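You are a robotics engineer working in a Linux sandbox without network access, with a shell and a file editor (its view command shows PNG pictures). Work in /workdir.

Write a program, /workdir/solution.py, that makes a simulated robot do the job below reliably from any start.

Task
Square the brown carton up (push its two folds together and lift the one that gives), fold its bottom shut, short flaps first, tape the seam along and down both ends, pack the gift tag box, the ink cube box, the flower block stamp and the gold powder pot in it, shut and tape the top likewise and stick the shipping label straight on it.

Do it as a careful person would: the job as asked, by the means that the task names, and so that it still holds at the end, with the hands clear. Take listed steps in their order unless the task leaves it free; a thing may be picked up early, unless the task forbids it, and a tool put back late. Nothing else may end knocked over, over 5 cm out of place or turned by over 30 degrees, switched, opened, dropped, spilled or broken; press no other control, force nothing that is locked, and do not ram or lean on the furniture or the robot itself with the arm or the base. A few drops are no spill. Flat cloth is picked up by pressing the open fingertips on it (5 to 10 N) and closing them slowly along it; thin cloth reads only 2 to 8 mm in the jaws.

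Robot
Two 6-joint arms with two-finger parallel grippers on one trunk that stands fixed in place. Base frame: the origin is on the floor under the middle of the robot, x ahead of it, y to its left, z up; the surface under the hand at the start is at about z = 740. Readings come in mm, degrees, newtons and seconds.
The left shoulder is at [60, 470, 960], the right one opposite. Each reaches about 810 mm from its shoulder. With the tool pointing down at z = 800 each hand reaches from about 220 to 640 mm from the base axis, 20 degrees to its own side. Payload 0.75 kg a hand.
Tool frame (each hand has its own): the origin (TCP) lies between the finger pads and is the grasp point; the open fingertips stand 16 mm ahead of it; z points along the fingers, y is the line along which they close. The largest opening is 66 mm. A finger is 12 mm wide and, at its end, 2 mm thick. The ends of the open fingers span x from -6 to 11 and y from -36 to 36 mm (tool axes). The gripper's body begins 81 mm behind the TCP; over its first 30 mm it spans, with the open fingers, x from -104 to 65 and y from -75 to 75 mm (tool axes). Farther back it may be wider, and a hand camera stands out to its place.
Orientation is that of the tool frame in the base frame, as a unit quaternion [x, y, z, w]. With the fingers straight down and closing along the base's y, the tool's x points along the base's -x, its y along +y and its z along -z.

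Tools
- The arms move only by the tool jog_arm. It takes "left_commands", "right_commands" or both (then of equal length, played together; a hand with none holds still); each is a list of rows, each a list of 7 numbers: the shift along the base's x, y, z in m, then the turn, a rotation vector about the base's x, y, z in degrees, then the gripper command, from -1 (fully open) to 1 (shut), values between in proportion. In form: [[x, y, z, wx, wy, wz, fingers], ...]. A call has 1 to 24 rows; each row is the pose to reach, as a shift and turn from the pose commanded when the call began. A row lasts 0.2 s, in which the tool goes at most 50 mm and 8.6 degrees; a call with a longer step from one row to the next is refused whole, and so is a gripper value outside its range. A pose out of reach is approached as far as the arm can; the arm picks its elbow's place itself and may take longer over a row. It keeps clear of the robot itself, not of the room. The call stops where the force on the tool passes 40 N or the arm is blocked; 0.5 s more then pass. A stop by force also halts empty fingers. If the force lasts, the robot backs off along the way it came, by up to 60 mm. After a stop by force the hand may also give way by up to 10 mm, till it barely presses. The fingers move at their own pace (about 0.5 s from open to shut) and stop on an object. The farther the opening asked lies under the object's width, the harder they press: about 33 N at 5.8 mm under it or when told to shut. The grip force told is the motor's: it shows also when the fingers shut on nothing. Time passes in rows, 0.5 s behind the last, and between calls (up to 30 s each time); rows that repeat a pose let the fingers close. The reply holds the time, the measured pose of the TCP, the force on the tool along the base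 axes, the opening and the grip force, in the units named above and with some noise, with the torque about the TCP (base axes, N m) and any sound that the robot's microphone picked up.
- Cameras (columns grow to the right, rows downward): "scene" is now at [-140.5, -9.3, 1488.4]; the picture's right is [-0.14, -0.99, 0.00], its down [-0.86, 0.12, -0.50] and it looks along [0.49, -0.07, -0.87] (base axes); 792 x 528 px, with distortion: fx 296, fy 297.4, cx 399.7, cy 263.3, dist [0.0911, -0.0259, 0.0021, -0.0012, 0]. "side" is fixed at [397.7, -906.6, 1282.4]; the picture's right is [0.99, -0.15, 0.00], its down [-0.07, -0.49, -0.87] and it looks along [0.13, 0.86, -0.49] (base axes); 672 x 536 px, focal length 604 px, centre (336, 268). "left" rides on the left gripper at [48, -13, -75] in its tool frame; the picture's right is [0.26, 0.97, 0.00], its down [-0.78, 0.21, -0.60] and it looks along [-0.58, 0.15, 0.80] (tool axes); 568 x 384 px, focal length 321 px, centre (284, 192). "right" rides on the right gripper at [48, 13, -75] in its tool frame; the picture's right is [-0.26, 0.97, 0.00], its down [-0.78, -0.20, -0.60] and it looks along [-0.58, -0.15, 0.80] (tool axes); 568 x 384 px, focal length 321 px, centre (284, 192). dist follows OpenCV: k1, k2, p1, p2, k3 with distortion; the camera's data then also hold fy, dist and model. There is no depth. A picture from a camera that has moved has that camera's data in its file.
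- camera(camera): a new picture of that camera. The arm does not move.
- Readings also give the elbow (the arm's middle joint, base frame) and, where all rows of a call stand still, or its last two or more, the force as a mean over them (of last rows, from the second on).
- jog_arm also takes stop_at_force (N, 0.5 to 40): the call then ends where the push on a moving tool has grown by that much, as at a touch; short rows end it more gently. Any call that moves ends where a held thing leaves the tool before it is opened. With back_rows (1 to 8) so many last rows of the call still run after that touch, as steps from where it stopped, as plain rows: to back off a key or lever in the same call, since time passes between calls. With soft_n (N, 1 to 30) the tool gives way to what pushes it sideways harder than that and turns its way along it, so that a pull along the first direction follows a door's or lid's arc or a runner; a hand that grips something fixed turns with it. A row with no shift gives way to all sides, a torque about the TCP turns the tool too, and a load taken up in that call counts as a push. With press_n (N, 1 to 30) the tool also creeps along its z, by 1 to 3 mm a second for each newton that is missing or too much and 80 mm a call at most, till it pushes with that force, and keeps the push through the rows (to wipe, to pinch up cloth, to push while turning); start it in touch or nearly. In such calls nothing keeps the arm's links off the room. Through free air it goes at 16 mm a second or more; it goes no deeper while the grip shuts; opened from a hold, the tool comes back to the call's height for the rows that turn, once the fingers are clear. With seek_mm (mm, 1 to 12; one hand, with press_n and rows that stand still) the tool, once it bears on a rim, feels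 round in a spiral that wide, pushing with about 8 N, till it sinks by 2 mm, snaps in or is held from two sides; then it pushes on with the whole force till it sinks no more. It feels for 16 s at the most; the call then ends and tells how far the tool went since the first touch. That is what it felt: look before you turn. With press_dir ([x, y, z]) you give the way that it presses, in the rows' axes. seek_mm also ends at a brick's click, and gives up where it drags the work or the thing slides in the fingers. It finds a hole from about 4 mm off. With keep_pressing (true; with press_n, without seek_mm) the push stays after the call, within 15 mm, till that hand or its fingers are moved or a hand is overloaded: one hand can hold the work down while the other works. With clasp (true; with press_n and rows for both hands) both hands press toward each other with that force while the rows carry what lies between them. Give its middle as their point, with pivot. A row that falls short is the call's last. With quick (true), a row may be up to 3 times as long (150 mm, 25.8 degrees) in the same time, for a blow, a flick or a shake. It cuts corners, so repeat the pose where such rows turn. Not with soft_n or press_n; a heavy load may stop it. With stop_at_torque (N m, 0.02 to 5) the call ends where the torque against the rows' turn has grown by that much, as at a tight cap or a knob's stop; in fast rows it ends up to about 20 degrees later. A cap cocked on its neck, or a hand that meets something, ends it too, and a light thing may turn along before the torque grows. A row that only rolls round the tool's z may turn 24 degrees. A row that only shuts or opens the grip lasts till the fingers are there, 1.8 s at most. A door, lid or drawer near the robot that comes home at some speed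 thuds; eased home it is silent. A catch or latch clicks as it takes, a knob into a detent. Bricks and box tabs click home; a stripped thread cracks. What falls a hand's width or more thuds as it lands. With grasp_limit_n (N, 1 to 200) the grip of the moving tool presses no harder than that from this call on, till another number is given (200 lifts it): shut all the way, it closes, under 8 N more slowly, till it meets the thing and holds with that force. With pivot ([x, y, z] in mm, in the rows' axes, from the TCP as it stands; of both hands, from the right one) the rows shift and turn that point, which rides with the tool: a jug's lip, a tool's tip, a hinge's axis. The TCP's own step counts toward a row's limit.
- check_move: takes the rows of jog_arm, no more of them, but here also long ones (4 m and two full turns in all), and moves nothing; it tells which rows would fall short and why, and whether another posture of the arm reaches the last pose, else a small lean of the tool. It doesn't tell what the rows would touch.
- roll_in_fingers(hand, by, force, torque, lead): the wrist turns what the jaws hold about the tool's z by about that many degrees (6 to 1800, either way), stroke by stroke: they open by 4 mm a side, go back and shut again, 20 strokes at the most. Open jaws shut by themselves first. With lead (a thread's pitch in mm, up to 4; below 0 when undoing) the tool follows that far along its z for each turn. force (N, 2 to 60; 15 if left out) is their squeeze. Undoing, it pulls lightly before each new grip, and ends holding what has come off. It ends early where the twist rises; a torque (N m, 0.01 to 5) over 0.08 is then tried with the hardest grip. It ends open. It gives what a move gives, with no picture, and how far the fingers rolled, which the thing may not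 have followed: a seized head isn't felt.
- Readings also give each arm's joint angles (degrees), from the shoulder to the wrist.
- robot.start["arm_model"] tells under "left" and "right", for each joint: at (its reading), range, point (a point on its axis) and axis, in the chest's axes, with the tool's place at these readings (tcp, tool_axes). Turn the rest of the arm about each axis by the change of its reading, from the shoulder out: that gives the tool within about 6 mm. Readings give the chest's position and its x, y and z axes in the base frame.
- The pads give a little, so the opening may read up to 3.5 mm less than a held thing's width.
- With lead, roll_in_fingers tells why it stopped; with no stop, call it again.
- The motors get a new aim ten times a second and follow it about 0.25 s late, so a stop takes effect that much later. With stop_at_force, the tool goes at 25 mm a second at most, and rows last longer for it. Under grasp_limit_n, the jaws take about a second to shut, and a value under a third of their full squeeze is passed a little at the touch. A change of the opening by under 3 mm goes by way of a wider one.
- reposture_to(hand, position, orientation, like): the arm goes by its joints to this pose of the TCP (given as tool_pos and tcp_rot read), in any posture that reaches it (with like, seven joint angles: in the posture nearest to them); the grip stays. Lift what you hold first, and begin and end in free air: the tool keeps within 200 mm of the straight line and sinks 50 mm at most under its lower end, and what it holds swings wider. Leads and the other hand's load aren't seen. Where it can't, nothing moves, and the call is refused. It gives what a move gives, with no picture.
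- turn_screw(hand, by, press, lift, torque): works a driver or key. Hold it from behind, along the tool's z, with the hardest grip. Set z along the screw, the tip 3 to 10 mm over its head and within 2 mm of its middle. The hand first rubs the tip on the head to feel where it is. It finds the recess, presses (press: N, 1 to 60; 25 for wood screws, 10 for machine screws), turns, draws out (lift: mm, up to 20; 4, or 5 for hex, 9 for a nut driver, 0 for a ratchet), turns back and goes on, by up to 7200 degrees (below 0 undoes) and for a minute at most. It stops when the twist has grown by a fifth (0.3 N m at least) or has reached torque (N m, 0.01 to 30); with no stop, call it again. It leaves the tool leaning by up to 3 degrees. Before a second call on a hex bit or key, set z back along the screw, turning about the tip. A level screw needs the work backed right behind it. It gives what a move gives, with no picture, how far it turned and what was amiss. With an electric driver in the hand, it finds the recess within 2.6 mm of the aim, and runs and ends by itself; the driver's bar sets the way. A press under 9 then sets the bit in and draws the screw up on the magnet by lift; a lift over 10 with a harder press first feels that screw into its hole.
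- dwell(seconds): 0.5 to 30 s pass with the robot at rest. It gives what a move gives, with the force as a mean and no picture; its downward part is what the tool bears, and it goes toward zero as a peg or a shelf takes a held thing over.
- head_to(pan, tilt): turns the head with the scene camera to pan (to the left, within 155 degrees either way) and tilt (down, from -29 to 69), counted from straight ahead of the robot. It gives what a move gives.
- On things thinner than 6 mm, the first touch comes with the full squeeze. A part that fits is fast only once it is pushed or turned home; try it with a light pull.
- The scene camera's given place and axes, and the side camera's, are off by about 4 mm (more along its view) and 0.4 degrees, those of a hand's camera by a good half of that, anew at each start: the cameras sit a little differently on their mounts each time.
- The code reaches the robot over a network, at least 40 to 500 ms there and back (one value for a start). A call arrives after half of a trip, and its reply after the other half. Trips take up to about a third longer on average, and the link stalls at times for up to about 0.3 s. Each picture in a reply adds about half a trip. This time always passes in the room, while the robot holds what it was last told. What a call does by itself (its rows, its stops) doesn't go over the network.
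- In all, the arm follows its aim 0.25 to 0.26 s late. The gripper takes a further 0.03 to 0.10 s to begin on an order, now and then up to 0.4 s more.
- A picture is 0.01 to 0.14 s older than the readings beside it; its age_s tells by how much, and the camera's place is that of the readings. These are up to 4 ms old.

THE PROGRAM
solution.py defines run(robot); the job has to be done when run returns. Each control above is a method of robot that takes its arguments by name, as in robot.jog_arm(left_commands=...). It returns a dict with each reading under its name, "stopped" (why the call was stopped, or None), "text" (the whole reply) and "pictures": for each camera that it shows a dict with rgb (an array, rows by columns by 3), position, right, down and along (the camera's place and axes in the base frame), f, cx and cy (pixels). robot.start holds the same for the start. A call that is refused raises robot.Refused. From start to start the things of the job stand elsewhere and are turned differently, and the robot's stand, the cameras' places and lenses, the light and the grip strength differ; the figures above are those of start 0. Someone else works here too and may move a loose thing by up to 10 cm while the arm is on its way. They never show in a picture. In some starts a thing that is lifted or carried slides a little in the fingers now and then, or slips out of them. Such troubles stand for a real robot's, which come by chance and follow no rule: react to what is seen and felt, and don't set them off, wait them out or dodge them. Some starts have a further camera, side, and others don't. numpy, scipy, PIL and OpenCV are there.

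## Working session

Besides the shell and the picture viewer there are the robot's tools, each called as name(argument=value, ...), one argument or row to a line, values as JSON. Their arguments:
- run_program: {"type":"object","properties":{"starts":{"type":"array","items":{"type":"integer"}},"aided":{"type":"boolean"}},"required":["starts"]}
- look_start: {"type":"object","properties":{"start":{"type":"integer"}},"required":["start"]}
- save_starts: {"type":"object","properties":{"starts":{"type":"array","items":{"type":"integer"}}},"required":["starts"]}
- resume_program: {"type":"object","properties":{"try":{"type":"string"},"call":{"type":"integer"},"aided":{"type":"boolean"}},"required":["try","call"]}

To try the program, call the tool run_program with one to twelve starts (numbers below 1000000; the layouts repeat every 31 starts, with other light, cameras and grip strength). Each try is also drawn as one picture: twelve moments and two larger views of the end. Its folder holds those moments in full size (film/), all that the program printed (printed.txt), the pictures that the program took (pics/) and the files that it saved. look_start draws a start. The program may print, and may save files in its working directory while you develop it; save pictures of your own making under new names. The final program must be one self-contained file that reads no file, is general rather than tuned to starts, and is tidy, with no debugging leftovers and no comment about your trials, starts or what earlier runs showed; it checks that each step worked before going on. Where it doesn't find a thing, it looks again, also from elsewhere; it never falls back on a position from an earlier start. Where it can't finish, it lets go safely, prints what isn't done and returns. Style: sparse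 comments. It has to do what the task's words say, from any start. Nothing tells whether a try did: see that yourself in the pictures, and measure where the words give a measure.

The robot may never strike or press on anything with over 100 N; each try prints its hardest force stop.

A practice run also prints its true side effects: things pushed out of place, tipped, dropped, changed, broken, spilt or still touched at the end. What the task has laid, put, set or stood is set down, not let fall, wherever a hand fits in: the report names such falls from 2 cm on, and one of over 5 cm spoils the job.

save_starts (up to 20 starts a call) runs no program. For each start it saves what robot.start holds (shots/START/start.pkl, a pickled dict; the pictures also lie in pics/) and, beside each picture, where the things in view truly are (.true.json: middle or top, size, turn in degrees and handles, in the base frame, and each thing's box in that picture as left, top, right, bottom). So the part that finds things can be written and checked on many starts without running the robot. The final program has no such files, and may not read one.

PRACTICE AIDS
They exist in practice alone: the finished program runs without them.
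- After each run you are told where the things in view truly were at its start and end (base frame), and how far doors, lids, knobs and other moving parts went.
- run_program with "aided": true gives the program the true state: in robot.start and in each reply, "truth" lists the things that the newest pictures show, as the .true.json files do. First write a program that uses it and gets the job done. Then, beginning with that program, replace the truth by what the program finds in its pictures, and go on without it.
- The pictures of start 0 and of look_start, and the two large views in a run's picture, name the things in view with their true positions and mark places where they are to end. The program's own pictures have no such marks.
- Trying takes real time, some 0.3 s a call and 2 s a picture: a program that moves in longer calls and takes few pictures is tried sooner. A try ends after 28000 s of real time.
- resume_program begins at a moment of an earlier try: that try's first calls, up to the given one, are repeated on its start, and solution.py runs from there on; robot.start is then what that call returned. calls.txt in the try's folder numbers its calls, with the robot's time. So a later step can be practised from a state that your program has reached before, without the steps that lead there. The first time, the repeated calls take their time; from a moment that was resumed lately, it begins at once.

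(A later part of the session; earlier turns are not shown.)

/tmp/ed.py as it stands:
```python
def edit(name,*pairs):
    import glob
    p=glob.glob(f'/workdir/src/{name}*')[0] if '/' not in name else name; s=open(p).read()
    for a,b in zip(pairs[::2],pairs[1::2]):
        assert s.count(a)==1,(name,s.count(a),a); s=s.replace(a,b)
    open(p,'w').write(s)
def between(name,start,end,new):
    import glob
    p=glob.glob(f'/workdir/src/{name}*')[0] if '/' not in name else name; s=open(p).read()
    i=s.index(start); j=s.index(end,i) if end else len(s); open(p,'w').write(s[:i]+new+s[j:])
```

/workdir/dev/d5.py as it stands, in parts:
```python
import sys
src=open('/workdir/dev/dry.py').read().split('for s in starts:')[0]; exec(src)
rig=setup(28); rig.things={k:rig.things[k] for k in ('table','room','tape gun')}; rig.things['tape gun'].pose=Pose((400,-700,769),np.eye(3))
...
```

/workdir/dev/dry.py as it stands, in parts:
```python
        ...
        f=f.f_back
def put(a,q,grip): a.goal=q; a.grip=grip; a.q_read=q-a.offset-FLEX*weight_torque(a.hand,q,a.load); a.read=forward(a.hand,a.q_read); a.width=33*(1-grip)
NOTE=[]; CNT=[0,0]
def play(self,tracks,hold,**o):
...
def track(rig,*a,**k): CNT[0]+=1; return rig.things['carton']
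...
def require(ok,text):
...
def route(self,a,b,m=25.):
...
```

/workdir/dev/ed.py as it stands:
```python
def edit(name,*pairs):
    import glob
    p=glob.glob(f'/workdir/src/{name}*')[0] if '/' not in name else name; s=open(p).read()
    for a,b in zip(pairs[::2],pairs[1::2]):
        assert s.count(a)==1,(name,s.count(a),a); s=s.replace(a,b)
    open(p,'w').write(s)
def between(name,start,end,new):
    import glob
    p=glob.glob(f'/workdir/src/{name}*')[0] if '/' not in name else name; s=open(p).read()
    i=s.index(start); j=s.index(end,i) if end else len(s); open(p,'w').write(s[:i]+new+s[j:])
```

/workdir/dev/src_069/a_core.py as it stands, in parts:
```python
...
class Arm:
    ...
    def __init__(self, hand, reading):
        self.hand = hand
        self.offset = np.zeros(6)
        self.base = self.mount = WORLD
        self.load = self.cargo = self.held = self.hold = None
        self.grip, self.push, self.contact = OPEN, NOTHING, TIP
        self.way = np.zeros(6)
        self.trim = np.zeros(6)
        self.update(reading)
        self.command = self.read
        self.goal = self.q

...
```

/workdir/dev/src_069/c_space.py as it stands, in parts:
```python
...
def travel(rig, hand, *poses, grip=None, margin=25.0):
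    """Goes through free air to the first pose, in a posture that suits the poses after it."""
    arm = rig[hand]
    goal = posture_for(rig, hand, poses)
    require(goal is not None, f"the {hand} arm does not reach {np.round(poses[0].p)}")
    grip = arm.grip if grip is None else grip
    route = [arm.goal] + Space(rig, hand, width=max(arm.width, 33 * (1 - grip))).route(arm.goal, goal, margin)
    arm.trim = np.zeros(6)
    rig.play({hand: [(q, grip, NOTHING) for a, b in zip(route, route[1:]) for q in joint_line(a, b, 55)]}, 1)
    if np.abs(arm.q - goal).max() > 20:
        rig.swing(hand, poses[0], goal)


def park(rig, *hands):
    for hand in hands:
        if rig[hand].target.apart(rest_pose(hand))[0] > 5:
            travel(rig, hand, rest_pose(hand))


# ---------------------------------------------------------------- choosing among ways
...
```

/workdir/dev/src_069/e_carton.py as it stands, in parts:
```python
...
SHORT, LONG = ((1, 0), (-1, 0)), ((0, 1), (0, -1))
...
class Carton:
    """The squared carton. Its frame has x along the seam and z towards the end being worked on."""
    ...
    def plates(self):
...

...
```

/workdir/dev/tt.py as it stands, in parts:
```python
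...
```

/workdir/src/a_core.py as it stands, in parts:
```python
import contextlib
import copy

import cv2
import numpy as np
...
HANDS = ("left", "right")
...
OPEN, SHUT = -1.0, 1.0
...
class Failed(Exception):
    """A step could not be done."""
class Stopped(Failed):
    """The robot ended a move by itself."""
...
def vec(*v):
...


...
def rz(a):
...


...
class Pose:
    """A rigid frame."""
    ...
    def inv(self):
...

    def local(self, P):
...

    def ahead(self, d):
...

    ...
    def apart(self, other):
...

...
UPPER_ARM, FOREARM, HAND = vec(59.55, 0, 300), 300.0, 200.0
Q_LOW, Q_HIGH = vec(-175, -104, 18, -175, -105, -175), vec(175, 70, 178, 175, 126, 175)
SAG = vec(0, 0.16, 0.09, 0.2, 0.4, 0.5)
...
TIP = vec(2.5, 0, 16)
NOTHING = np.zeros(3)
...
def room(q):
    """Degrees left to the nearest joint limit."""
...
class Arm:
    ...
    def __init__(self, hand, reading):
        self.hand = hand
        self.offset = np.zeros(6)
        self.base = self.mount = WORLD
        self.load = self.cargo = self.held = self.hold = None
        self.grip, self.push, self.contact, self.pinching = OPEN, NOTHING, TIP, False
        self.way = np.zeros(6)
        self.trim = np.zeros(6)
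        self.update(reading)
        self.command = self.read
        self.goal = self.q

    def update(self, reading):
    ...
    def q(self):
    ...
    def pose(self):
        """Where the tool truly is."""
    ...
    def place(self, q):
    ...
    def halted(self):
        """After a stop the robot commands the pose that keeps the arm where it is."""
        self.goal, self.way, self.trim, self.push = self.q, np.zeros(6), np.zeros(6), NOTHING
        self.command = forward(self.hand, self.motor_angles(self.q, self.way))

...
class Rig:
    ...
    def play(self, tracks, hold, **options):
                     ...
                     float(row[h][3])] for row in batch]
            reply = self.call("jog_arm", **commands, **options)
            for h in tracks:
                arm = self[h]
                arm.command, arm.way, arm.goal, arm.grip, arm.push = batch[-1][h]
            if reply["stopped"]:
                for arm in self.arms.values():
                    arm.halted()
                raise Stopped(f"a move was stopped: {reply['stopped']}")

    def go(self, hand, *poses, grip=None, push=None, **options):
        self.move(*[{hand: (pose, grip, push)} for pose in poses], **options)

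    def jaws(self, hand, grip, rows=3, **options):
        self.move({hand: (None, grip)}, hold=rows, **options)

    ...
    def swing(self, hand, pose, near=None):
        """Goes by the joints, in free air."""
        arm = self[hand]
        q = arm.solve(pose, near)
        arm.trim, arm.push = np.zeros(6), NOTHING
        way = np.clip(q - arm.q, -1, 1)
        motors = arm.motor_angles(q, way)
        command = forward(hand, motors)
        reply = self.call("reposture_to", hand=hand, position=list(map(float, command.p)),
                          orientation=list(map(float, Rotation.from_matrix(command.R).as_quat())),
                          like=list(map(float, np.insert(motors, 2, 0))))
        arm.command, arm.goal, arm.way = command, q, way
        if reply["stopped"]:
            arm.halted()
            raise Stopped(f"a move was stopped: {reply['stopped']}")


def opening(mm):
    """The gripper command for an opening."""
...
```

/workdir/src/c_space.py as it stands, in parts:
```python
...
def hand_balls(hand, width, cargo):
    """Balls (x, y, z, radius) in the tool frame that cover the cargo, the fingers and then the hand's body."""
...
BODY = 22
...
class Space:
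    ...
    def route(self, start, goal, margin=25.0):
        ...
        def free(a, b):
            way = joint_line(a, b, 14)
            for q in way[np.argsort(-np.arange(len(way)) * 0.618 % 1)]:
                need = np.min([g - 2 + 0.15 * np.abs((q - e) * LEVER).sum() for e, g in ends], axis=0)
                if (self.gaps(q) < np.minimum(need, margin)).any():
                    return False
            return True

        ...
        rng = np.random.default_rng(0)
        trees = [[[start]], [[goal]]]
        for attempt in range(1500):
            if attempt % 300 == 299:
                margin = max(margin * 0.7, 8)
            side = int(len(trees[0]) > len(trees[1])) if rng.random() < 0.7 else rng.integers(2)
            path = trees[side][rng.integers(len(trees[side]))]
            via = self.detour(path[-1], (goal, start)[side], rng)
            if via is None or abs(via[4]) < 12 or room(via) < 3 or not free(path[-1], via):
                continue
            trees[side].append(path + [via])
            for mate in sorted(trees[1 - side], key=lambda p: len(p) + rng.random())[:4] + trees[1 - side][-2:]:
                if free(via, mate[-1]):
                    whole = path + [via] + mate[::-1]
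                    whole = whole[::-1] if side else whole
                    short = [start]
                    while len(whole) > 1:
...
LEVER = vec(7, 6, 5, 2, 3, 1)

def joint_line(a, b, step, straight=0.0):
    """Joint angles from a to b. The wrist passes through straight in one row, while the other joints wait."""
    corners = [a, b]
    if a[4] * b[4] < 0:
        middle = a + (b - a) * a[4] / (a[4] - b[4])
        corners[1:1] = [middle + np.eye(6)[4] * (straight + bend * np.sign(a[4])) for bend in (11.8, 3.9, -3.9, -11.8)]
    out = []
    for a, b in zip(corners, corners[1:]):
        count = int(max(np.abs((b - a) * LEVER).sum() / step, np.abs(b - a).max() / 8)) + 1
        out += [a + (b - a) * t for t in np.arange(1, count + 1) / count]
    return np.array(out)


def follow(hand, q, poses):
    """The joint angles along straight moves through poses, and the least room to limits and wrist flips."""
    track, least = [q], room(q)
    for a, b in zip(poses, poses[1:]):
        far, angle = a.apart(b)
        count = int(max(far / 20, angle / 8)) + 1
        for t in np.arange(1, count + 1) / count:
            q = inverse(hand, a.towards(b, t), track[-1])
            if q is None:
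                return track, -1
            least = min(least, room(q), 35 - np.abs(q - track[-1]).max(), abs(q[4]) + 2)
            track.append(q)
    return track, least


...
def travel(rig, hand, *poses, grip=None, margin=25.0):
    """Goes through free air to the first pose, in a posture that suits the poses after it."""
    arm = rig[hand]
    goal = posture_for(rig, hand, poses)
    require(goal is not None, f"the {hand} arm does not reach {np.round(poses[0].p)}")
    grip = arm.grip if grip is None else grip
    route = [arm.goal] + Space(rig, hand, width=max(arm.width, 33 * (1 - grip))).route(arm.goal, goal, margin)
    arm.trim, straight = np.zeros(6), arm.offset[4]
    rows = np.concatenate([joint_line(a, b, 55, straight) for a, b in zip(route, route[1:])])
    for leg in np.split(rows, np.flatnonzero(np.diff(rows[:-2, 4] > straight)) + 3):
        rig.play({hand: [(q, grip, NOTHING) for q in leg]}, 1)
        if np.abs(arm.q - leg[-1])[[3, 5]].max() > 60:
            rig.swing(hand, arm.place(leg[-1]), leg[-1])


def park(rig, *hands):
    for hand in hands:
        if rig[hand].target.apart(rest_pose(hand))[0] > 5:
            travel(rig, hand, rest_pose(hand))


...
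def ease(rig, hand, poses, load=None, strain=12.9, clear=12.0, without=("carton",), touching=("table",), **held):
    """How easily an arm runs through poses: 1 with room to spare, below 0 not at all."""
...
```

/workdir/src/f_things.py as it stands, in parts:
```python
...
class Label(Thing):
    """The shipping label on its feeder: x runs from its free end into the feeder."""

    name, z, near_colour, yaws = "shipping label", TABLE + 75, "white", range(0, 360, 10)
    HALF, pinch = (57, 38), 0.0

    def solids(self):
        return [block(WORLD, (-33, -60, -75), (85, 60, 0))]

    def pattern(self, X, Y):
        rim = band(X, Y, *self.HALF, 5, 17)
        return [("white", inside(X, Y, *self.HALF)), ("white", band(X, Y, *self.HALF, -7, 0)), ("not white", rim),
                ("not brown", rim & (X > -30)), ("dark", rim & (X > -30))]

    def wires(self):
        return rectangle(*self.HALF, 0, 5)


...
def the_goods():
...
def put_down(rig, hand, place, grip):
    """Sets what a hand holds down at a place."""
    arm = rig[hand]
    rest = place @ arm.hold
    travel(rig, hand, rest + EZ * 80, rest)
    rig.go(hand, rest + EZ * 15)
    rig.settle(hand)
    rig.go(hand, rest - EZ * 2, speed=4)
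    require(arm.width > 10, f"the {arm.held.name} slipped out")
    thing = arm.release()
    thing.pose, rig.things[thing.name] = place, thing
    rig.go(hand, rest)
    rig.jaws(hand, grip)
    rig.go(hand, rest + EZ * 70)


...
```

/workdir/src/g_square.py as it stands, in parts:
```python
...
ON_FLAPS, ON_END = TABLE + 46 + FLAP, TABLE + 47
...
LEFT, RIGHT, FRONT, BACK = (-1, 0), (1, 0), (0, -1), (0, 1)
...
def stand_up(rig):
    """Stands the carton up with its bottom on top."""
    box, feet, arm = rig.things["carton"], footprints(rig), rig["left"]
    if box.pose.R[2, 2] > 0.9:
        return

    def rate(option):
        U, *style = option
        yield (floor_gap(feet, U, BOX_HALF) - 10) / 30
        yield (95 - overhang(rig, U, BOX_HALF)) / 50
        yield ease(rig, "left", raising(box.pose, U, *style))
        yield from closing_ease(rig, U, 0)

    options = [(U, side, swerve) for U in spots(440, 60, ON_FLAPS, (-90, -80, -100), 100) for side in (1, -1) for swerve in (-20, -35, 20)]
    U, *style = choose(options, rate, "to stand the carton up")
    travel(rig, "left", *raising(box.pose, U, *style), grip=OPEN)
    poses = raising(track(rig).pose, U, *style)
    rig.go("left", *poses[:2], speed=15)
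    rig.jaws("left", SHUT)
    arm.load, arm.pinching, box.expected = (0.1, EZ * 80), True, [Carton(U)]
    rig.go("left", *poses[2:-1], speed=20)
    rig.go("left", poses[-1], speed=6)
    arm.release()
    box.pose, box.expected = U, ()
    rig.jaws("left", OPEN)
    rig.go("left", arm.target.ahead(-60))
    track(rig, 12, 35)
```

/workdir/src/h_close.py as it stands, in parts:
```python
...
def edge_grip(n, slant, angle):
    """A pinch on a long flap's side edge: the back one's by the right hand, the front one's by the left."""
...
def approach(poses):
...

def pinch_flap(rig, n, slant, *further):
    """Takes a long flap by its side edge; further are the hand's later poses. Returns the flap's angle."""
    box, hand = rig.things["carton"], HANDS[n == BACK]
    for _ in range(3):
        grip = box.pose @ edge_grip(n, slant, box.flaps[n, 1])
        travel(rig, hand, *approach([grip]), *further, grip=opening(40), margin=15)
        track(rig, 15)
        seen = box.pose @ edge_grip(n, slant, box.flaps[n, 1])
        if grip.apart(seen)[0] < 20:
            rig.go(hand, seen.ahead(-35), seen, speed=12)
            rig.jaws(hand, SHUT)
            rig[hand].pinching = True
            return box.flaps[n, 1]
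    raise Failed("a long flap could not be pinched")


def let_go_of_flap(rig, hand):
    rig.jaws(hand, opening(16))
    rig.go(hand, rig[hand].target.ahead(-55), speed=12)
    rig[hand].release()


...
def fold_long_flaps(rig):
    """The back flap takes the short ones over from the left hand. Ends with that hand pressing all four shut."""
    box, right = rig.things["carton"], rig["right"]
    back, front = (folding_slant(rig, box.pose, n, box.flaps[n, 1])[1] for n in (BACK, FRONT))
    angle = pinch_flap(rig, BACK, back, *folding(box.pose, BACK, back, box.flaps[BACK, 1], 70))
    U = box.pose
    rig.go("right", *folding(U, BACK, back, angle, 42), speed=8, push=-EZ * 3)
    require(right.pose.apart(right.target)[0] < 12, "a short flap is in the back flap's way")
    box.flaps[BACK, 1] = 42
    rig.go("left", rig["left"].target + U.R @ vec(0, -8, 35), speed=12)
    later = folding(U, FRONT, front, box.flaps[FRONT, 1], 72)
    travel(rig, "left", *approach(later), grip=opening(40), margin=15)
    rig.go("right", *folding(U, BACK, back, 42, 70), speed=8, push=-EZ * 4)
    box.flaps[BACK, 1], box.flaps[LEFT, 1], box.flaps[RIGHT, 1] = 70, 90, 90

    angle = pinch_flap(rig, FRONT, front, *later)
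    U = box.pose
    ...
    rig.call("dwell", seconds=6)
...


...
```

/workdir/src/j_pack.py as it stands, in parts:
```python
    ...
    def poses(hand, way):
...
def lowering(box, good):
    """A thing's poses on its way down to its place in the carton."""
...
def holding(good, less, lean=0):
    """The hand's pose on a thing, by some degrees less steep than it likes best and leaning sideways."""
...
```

View /workdir/v/a.png

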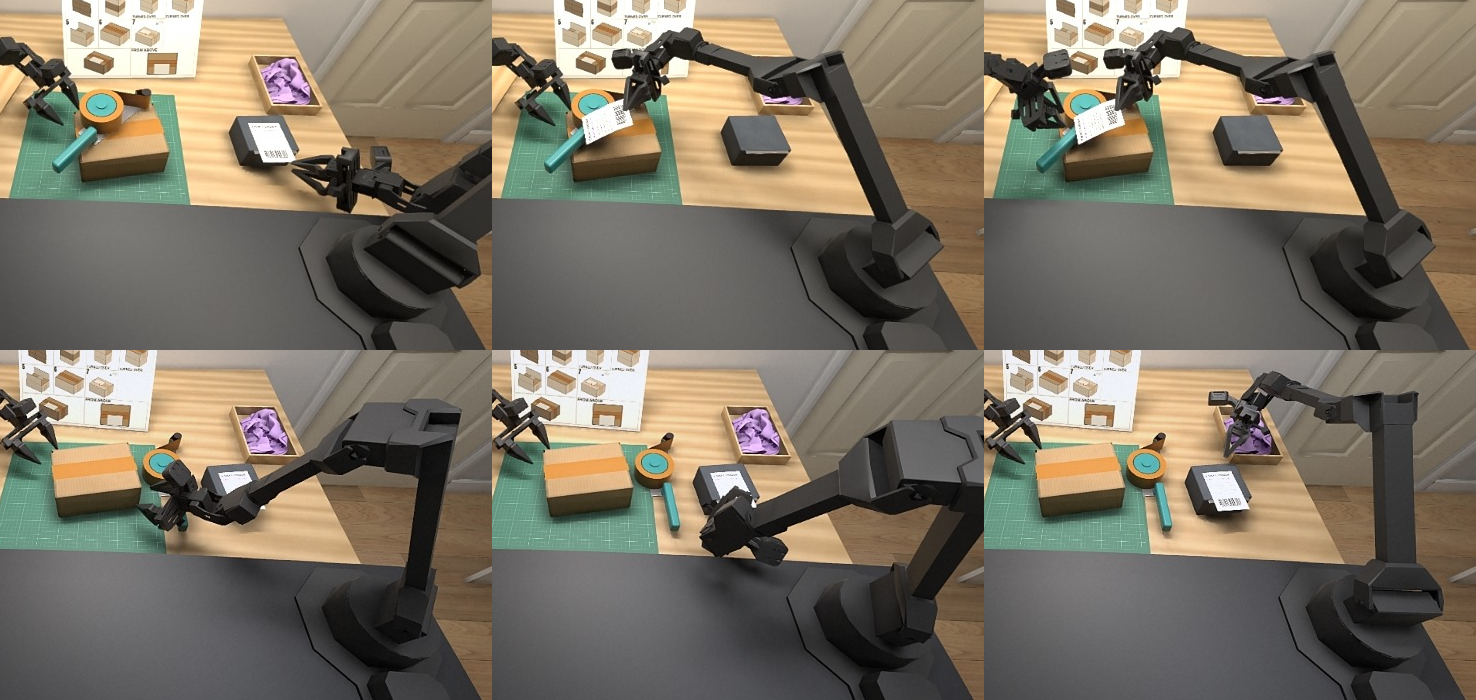

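```bash
cd /workdir/dev; cat > /tmp/e.py <<'E'
from ed import *
edit('a_','import copy\n','import copy\nimport itertools\n',
'Q_LOW, Q_HIGH = vec(-175, -104, 18, -175, -105, -175), vec(175, 70, 178, 175, 126, 175)','Q_LOW, Q_HIGH = vec(-175, -104, 22, -173, -105, -173), vec(175, 70, 178, 173, 126, 173)',
'''        self.grip, self.push, self.contact, self.pinching = OPEN, NOTHING, TIP, False
''','''        self.grip, self.push, self.contact = OPEN, NOTHING, TIP
        self.pinching = self.adrift = False
''',
'''        """After a stop the robot commands the pose that keeps the arm where it is."""
''','''        """After a stop the robot commands about the pose that keeps the arm where it is."""
        self.adrift = True
''',
'''                raise Stopped(f"a move was stopped: {reply['stopped']}")

    def go(''','''                raise Stopped(f"a move was stopped: {reply['stopped']}")
            if "out of reach" in reply["text"]:
                for h in tracks:
                    self[h].halted()
                raise Stopped("a move fell short")

    def go(''',
'''        arm.command, arm.goal, arm.way = command, q, way
''','''        arm.command, arm.goal, arm.way, arm.adrift = command, q, way, False
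''')
between('c_','def joint_line(','def follow','''def corners(a, b):
    """From joint angles a to b; where the wrist passes through straight, the other joints wait."""
    if a[4] * b[4] > 0:
        return [a, b]
    middle = a + (b - a) * a[4] / (a[4] - b[4])
    return [a] + [middle + np.eye(6)[4] * 14 * np.sign(end[4]) for end in (a, b)] + [b]


def joint_line(way, step):
    out = []
    for a, b in zip(way, way[1:]):
        count = int(max(np.abs((b - a) * LEVER).sum() / step, np.abs(b - a).max() / 8)) + 1
        out += [a + (b - a) * t for t in np.arange(1, count + 1) / count]
    return np.array(out)


''')
edit('c_','way = joint_line(a, b, 14)','way = joint_line(corners(a, b), 14)','abs(via[4]) < 12 or room(via) < 3','abs(via[4]) < 15 or room(via) < 6')
between('c_','    arm.trim, straight =','def park','''    arm.trim = np.zeros(6)
    way = route[:1] + [q for a, b in zip(route, route[1:]) for q in corners(a, b)[1:]]
    for i, (_, (*leg,)) in enumerate(itertools.groupby(way, lambda q: q[4] > 0)):
        if i:
            rig.swing(hand, arm.place(leg[0]), leg[0])
        rig.play({hand: [(q, grip, NOTHING) for q in joint_line(leg, 55)]}, 1)
    if arm.adrift or np.abs(arm.q - goal).max() > 30:
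        rig.swing(hand, poses[0], goal)
    require(arm.pose.apart(poses[0])[0] < 35, f"the {hand} arm did not arrive")


''')
edit('c_','''    for i, (_, (*leg,)) in enumerate(itertools.groupby(way, lambda q: q[4] > 0)):
''','''    for i, leg in enumerate(list(leg) for _, leg in itertools.groupby(way, lambda q: q[4] > 0)):
''')
edit('f_','"white", range(0, 360, 10)','"white", range(-70, 71, 10)',
'''    require(arm.width > 10, f"the {arm.held.name} slipped out")
''','''    require(arm.width > 10, f"the {arm.held.name} slipped out")
    require(arm.pose.apart(rest)[0] < 25, f"something is in the {arm.held.name}'s way")
''')
between('h_','def pinch_flap','def let_go_of_flap','''def pinch_flap(rig, n, slant, *further):
    """Takes a long flap by its side edge; further are the hand's later poses. Returns the flap's angle."""
    box, hand = rig.things["carton"], HANDS[n == BACK]
    besides = [0, -16, 16, 0, 0]
    for _ in range(5):
        grip, wide = box.pose @ edge_grip(n, slant, box.flaps[n, 1]), opening(54 if box.flaps[n, 1] < 20 else 40)
        travel(rig, hand, *approach([grip]), *further, grip=wide, margin=15)
        seen = track(rig, 15).pose @ edge_grip(n, slant, box.flaps[n, 1])
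        if grip.apart(seen)[0] < 20:
            angle = box.flaps[n, 1] + besides.pop(0)
            grip = box.pose @ edge_grip(n, slant, angle)
            rig.go(hand, grip.ahead(-35), grip, speed=12)
            rig.jaws(hand, SHUT)
            if rig[hand].width > 1:
                rig[hand].pinching = True
                return angle
            rig.go(hand, grip.ahead(-45), speed=12)
    raise Failed("a long flap could not be pinched")


''')
edit('h_','''    rig.jaws(hand, opening(16))
''','''    require(rig[hand].width > 1, "a long flap slipped out")
    rig.jaws(hand, opening(16))
''','travel(rig, "left", *approach(later), grip=opening(40), margin=15)','travel(rig, "left", *approach(later), grip=opening(54), margin=15)')
edit('g_','''    arm.load, arm.pinching, box''','''    require(arm.width > 1, "the carton's flap was not gripped")
    arm.load, arm.pinching, box''')
edit('/workdir/dev/dry.py',"a.width=33*(1-grip)","a.width=max(33*(1-grip),2)")
E
python3 /tmp/e.py; cat > d13.py <<'E'
exec(open('/workdir/dev/d5.py').read().split('if __name__')[0])
G={g.name:g for g in the_goods()}
box=Carton(Pose((400,30,ON_END),rz(-100))); box.flaps.update({(n,1):-50 for n in SHORT+LONG})
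for name,g in G.items():
    out=[]
    for less in (-16,-8,0,8,16):
        B=hand_balls('left',g.size[1]+7,None)[-BODY:]; P=box.pose.inv()@lowering(box,g)[-1]@holding(g,less); C=P(B[:,:3]); gap=99
        for p,h in box.plates().values():
            o=np.abs(p.local(C))-h; gap=min(gap,(np.linalg.norm(np.maximum(o,0),axis=1)+np.minimum(o.max(1),0)-B[:,3]).min())
        out.append(round(gap))
    print(name,out)
    for yaw in (-95,-110):
      for x in (400,430,460):
        row=[]
        for y in (60,20,-20):
            box2=Carton(Pose((x,y,ON_END),rz(yaw))); row.append(' '.join(f"{max(0,min(9,int(10*ease(rig,'left',[p@holding(g,less) for p in lowering(box2,g)],strain=13.6,clear=0,width=g.size[1]))))}" for less in (-16,-8,0,8,16)))
        print('  ',yaw,x,' | '.join(row))
E
python3 d13.py
```

```text
ink cube box [-4, 6, 4, -1, -6]
   -95 400 9 9 9 9 9 | 0 8 9 9 9 | 0 0 5 9 9
   -95 430 7 9 9 9 9 | 0 2 9 9 9 | 0 0 0 6 9
   -95 460 0 8 9 9 9 | 0 0 4 9 9 | 0 0 0 0 6
   -110 400 9 9 9 9 9 | 6 9 9 9 9 | 0 0 7 9 9
   -110 430 9 9 9 9 9 | 0 7 9 9 9 | 0 0 0 6 8
   -110 460 6 9 9 9 9 | 0 0 6 9 9 | 0 0 0 0 3
gift tag box [7, 11, 13, 5, -11]
   -95 400 9 9 9 9 9 | 0 9 9 9 9 | 0 0 9 9 9
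   -95 430 8 9 9 9 9 | 0 1 9 9 9 | 0 0 0 9 9
   -95 460 0 8 9 9 9 | 0 0 0 9 9 | 0 0 0 0 8
   -110 400 9 9 9 9 9 | 2 9 9 9 9 | 0 0 0 9 9
   -110 430 8 9 9 9 9 | 0 0 8 9 9 | 0 0 0 0 7
   -110 460 0 6 9 9 9 | 0 0 0 3 8 | 0 0 0 0 0
flower block stamp [-2, 17, 13, 7, -2]
   -95 400 6 9 9 9 9 | 0 1 7 9 9 | 0 0 0 0 4
   -95 430 0 6 9 9 9 | 0 0 1 6 9 | 0 0 0 0 0
   -95 460 0 0 6 9 9 | 0 0 0 1 5 | 0 0 0 0 0
   -110 400 7 9 9 9 9 | 0 4 9 9 9 | 0 0 0 6 9
   -110 430 0 8 9 9 9 | 0 0 6 9 9 | 0 0 0 1 6
   -110 460 0 2 9 9 9 | 0 0 0 6 9 | 0 0 0 0 1
gold powder pot [4, 14, 24, 20, 13]
   -95 400 9 9 9 9 9 | 9 9 9 9 7 | 9 9 9 0 0
   -95 430 9 9 9 9 9 | 9 9 9 5 0 | 9 9 0 0 0
   -95 460 9 9 9 9 0 | 9 9 4 0 0 | 9 0 0 0 0
   -110 400 9 9 9 9 9 | 9 9 9 9 0 | 9 9 5 0 0
   -110 430 9 9 9 9 0 | 9 9 9 0 0 | 9 9 0 0 0
   -110 460 9 9 9 0 0 | 9 9 0 0 0 | 9 0 0 0 0
```

```bash
cd /workdir; ls; ls src dev; wc -l src/*.py; ls runs | tail -20
```

```text
build.py
dev
last.sh
logs.sh
mont.py
pics
runs
shots
solution.py
src
start0
v
dev:
cal1.pkl
cal2.pkl
d10.py
d11.py
d12.py
d13.py
d3.py
d4.py
d5.py
d6.py
d7.py
d8.py
d9.py
devtools.py
dry.py
e1.py
e2.py
ed.py
fits.json
fp.py
full.py
g1.py
geo.py
kin.py
lay.py
lib0.py
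lib1.py
matfit.py
off.py
off2.py
old
ov.py
par.py
recal.py
src_067
src_069
t1.py
t2.py
t3.py
t4.py
t5.py
t6.py
t7.py
tc.py
tt.py
x1.py

src:
a_core.py
b_view.py
c_space.py
d_match.py
e_carton.py
f_things.py
g_square.py
h_close.py
i_tape.py
j_pack.py
k_label.py
z_run.py
   444 src/a_core.py
   318 src/b_view.py
   249 src/c_space.py
   156 src/d_match.py
    81 src/e_carton.py
   295 src/f_things.py
   192 src/g_square.py
   205 src/h_close.py
   201 src/i_tape.py
   239 src/j_pack.py
    91 src/k_label.py
    94 src/z_run.py
  2565 total
069_start2
069_start38
069_start39
069_start45
069_start54
069_start61
069_start80
069_start87
070_start33
070_start35
070_start37
070_start41
070_start43
070_start44
070_start49
070_start50
070_start57
070_start58
070_start69
070_start85
```

```bash
cd /workdir; cat src/j_pack.py
```

```text
# ---------------------------------------------------------------- carrying the carton between the hands

CORNER = vec(LENGTH + CARD, -WIDTH - CARD, 0)
TILTS = (32, 40, 48, 56)


def clasp(hand, tilt, gap, z, roll, skew):
    """An open hand round one of two opposite corners, in the carton's frame. The right one may come askew."""
    side, a = (0, 135 - skew) if hand == "right" else (180, 135)
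    tips = CORNER - 33 * vec(sin(a), cos(a), 0) - gap * vec(cos(a), sin(a), 0)
    return Pose(EZ * z, rz(side)) @ tip_at(tips, aim(a, tilt, roll))


def clasp_ease(rig, U, tilt, *manner):
    return (ease(rig, h, [U @ clasp(h, tilt, gap, *manner) for gap in (42, 0)], strain=13.4) for h in HANDS)


def carry(rig, ends, route, rate_end, manners, expected=()):
    """Takes the carton by two corners to the first good one of ends.

    route(start, tilt, *end) gives the carton's poses, each with the hands' tilt."""
    box, feet = rig.things["carton"], footprints(rig)

    def poses(hand, way):
        apart = [pose @ clasp(hand, tilt, 42, *manner) for pose, tilt in (way[0], way[-1])]
        return apart[:1] + [pose @ clasp(hand, tilt, 0, *manner) for pose, tilt in way] + apart[1:]

    def rate(option):
        yield (floor_gap(feet, option[0], BOX_HALF) + 5) / 35
        yield (100 - overhang(rig, option[0], BOX_HALF)) / 50
        for h in HANDS:
            yield ease(rig, h, poses(h, route(box.pose, tilt, *option)), strain=13.4, clear=6)
        yield from rate_end(option[0])

    tilt, *manner = choose([(tilt, *manner) for manner in manners for tilt in TILTS],
                           lambda way: (2 * r for r in clasp_ease(rig, box.pose, *way)), "to clasp the carton")
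    option = choose(ends, rate, "to move the carton")
    for h in HANDS:
        travel(rig, h, *poses(h, route(box.pose, tilt, *option)), grip=OPEN)
    way = route(track(rig).pose, tilt, *option)
    rig.move({h: box.pose @ clasp(h, tilt, 14, *manner) for h in HANDS}, speed=10)
    rig.settle(*HANDS)
    stops = [{h: (pose @ clasp(h, tilt, 0, *manner), None, -SIDE[h] * 11 * pose.R @ unit(CORNER)) for h in HANDS}
             for pose, tilt in way]
    rig.move(stops[0], speed=4)
    box.expected = expected
    rig.move(*stops[1:-1], speed=12)
    rig.move(stops[-1], speed=6)
    rig.move({h: poses(h, way)[-1] for h in HANDS}, speed=8)
    box.pose, box.expected = option[0], ()


def shift(rig, ends, rate_end):
    """Carries the carton just over the table."""
    def route(start, tilt, end):
        return [(start, tilt)] + [(start.towards(end, t) + EZ * 4, tilt) for t in (0, 0.33, 0.66, 1)] + [(end, tilt)]

    carry(rig, [(U,) for U in ends], route, rate_end, [(12, 0, skew) for skew in (0, 12, 22)])
    track(rig)


def turn_over(rig):
    """Turns the carton about its diagonal and sets it on its taped bottom."""
    box, axle, manner = rig.things["carton"], Pose(-EZ * 16, rz(heading(CORNER))), (-16, 180, 0)
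    if not box.taped:
        return
    if max(min(clasp_ease(rig, box.pose, tilt, *manner)) for tilt in TILTS) < 0.25:
        shift(rig, spots(440, 60, ON_FLAPS, (-50, -65, -35), 80), lambda U: clasp_ease(rig, U, TILTS[0], *manner))
    turned = Carton(Pose((425, 35, ON_END), rz(-100)))
    turned.flaps.update({(n, -1): 90.0 for n in SHORT + LONG})

    def route(start, tilt, end, sense):
        down, high = end @ Pose(NOTHING, rx(180)), Pose((430, end.p[1] - 20, 925), rz(-75))
        return ([(start, tilt), (start + EZ * 30, tilt - 5)]
                + [(high @ Pose(NOTHING, rx(sense * a)) @ axle.inv(), 15 * cos(a)) for a in range(0, 181, 15)]
                + [(down + EZ * 25, -30), (down + EZ * 2, -34)])

    def rate(U):
        yield from closing_ease(rig, U, -50)
        for hand, n in zip(HANDS * 2, (LEFT, RIGHT, BACK, FRONT)):
            yield spreading_slope(rig, U, hand, n)[0] / 0.7

    ends = [(U, sense) for U in spots(410, 25, ON_END, (-102, -92, -110), 100) for sense in (1, -1)]
    carry(rig, ends, route, rate, [manner], [turned])
    box.flaps, box.taped = turned.flaps, False
    track(rig, 9)


# ---------------------------------------------------------------- packing

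# x, y and yaw in the carton; the hand's best pitch, how much less still clears the rim, and its offset.
PLACES = {"gift tag box": (-57, 19, 0, 90, 16, 8), "ink cube box": (47, -24, 0, 78, 8, 0),
          "flower block stamp": (40, 39, 90, 72, 8, 0), "gold powder pot": (-45, -45, -90, 78, 16, 0)}


def spreading(U, n, yaw, pitch):
    """A hand's tips come down inside a flap, bend it far outwards and rise again."""
    way = ((0, 105, 30), (0, 62, 30 if n[0] else 22), (-15, 62, 7), (-30, 62, 5), (-45, 60, 4), (-60, 58, 4), (-85, 54, 3),
           (-105, 52, 3), (-70, 60, 4), (-40, 75, 10), (-25, 115, 10))
    return [tip_at((U @ Carton.hinge(n, angle))(r, 0, -gap), aim(yaw, pitch)) for angle, r, gap in way]


def spreading_slope(rig, U, hand, n):
    yaw = {LEFT: -85, RIGHT: 70, BACK: -75, FRONT: 65}[n]
    return easiest(rig, hand, lambda slope: spreading(U, n, *slope), [(yaw, pitch) for pitch in (59, 52, 45)])


def spread_flaps(rig):
    """Bends the top flaps outwards, opposite ones together, to make room for the hand."""
    box = rig.things["carton"]
    for pair in ((LEFT, RIGHT), (BACK, FRONT)):
        if max(box.flaps[n, 1] for n in pair) < -30:
            continue
        styles = {h: (n, *spreading_slope(rig, box.pose, h, n)[1]) for h, n in zip(HANDS, pair)}
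        for h in HANDS:
            travel(rig, h, *spreading(box.pose, *styles[h]), grip=SHUT, margin=15)
        track(rig)
        stops = [dict(zip(HANDS, poses)) for poses in zip(*[spreading(box.pose, *styles[h]) for h in HANDS])]
        rig.move(*stops[:-3], speed=10)
        rig.move(*stops[-3:], speed=15)
        box.flaps.update({(n, 1): -54 for n in pair})
    park(rig, "right")
    track(rig, 24)


def lowering(box, good):
    """A thing's poses on its way down to its place in the carton."""
    x, y, yaw = PLACES[good.name][:3]
    inner, end = (Pose((*box.pose(a, b, 0)[:2], TABLE + 2 * CARD), box.pose.R @ rz(yaw)) for a, b in ((0.8 * x, 0.75 * y), (x, y)))
    return [inner + EZ * 110, inner + EZ * 68, end + EZ * 42, end + EZ * 12, end]


def holding(good, less, lean=0):
    """The hand's pose on a thing, by some degrees less steep than it likes best and leaning sideways."""
    *_, pitch, _, off = PLACES[good.name]
    return tip_at((off, 0, good.top - 15), rx(lean) @ aim(0, pitch - less))


def grips(good, stowing):
    """Ways to take a thing: by how much it is turned in the hand, and the hand's slopes."""
    away = heading(good.pose.p - SHOULDER["left"]) - good.pose.yaw
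    turns = sorted((0, 180), key=lambda a: abs(wrap(a - away)))
    if good.round:
        turns = [away + a for a in (0, 30, -30, 60, -60, 90, -90)]
    slopes = ((0, 0), (8, 0), (0, 8), (0, -8), (8, 8), (8, -8), (16, 0), (24, 0), (8, 16), (8, -16))
    return [(a, less, lean) for less, lean in slopes for a in turns if not stowing or less <= PLACES[good.name][4]]


def grip_ease(rig, good, way, stowing):
    turned, less, lean = way
    grip, width = good.pose @ Pose(NOTHING, rz(turned)) @ holding(good, less, lean), good.size[1]
    yield 1.2 - abs(lean) / 25
    yield ease(rig, "left", [grip + EZ * 60, grip], strain=13.8, clear=2, without=(good.name,),
               touching=("table", "board"), width=min(66, width + 16))
    if stowing:
        yield ease(rig, "left", [pose @ holding(good, less) for pose in lowering(rig.things["carton"], good)],
                   strain=13.6, clear=0, without=(good.name, "carton"), width=width)


def take_good(rig, good, stowing=True):
    arm, (length, width, height), chosen = rig["left"], good.size, []

    def plan():
        chosen[:] = choose(grips(good, stowing), lambda way: grip_ease(rig, good, way, stowing), f"to grip the {good.name}")
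        grip = Pose(NOTHING, rz(chosen[0])) @ holding(good, *chosen[1:])
        return [grip + EZ * 60, grip]

    above, grip = close_in(rig, "left", good, plan, opening(min(66, width + 16)))
    rig.go("left", above - EZ * 25)
    rig.settle("left", within=1)
    rig.go("left", grip, speed=12)
    rig.jaws("left", SHUT)
    require(abs(arm.width - width) < 7, f"the {good.name} was not gripped")
    good.pose = good.pose @ Pose(NOTHING, rz(chosen[0]))
    arm.held, arm.hold = rig.things.pop(good.name), holding(good, chosen[1])
    arm.cargo = np.array([(*arm.hold.local((s, 0, height / 2)), width / 2)
                          for s in np.linspace(-0.5, 0.5, 4) * (length - width)])
    rig.go("left", grip + EZ * 70, speed=15)


def fetch(rig, good):
    """Moves a thing that no single hold can both take and stow to a free place on the table."""
    take_good(rig, good, False)
    arm, half = rig["left"], good.size[:2] / 2
    feet = np.concatenate([pose(rectangle(*size[:2], 0, 12)[:, 0]) for _, pose, size in obstacles(rig, ("table",))])

    def rate(place):
        yield floor_gap(feet, place, half) / 45
        yield ease(rig, "left", [place @ arm.hold + EZ * 80, place @ arm.hold], without=())

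    place = choose(spots(480, 250, TABLE, (-30, -60, 0), 240, 30), rate, f"to set the {good.name} down")
    put_down(rig, "left", place, opening(min(66, good.size[1] + 16)))
    good.z = TABLE


def stow(rig):
    """Sets what the left hand holds on the carton's floor."""
    box, arm = rig.things["carton"], rig["left"]
    good, width = arm.held, arm.held.size[1]
    travel(rig, "left", *[pose @ arm.hold for pose in lowering(box, good)], margin=15)
    way = lowering(track(rig), good)
    rig.go("left", *[pose @ arm.hold for pose in way[:-1]], speed=12)
    rig.settle("left", within=1)
    rig.go("left", way[-1] @ arm.hold, speed=5)
    require(arm.width > width - 8, f"the {good.name} slipped out")
    require(arm.pose.p[2] - arm.target.p[2] < 12, f"the {good.name} did not reach the carton's floor")
    rig.jaws("left", opening(width + 7))
    good.pose, good.z, good.packed = way[-1], way[-1].p[2], True
    rig.things[good.name] = arm.release()
    rig.go("left", way[-1] @ arm.hold + EZ * 25, way[0] @ arm.hold + EZ * 10, speed=15)


def next_good(rig, waiting):
    """The first that is easy to pack, else the easiest; and whether one hold does for taking and stowing it."""
    rated = []
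    for good in waiting:
        rated.append((max(min(grip_ease(rig, good, way, True)) for way in grips(good, True)[:28]), good))
        if rated[-1][0] > 0.55:
            break
    rating, good = max(rated, key=lambda pair: pair[0])
    return good, rating > 0.2


def pack_goods(rig):
    if rig["left"].held is not None:
        stow(rig)
    while waiting := [rig.things[name] for name in PLACES if not rig.things[name].packed]:
        views = [rig.look("scene")]
        for good in waiting:
            good.find(views, good.pose.p, 120)
        good, directly = next_good(rig, waiting)
        if not directly:
            fetch(rig, good)
        take_good(rig, good)
        stow(rig)
    for name in PLACES:
        del rig.things[name]
```

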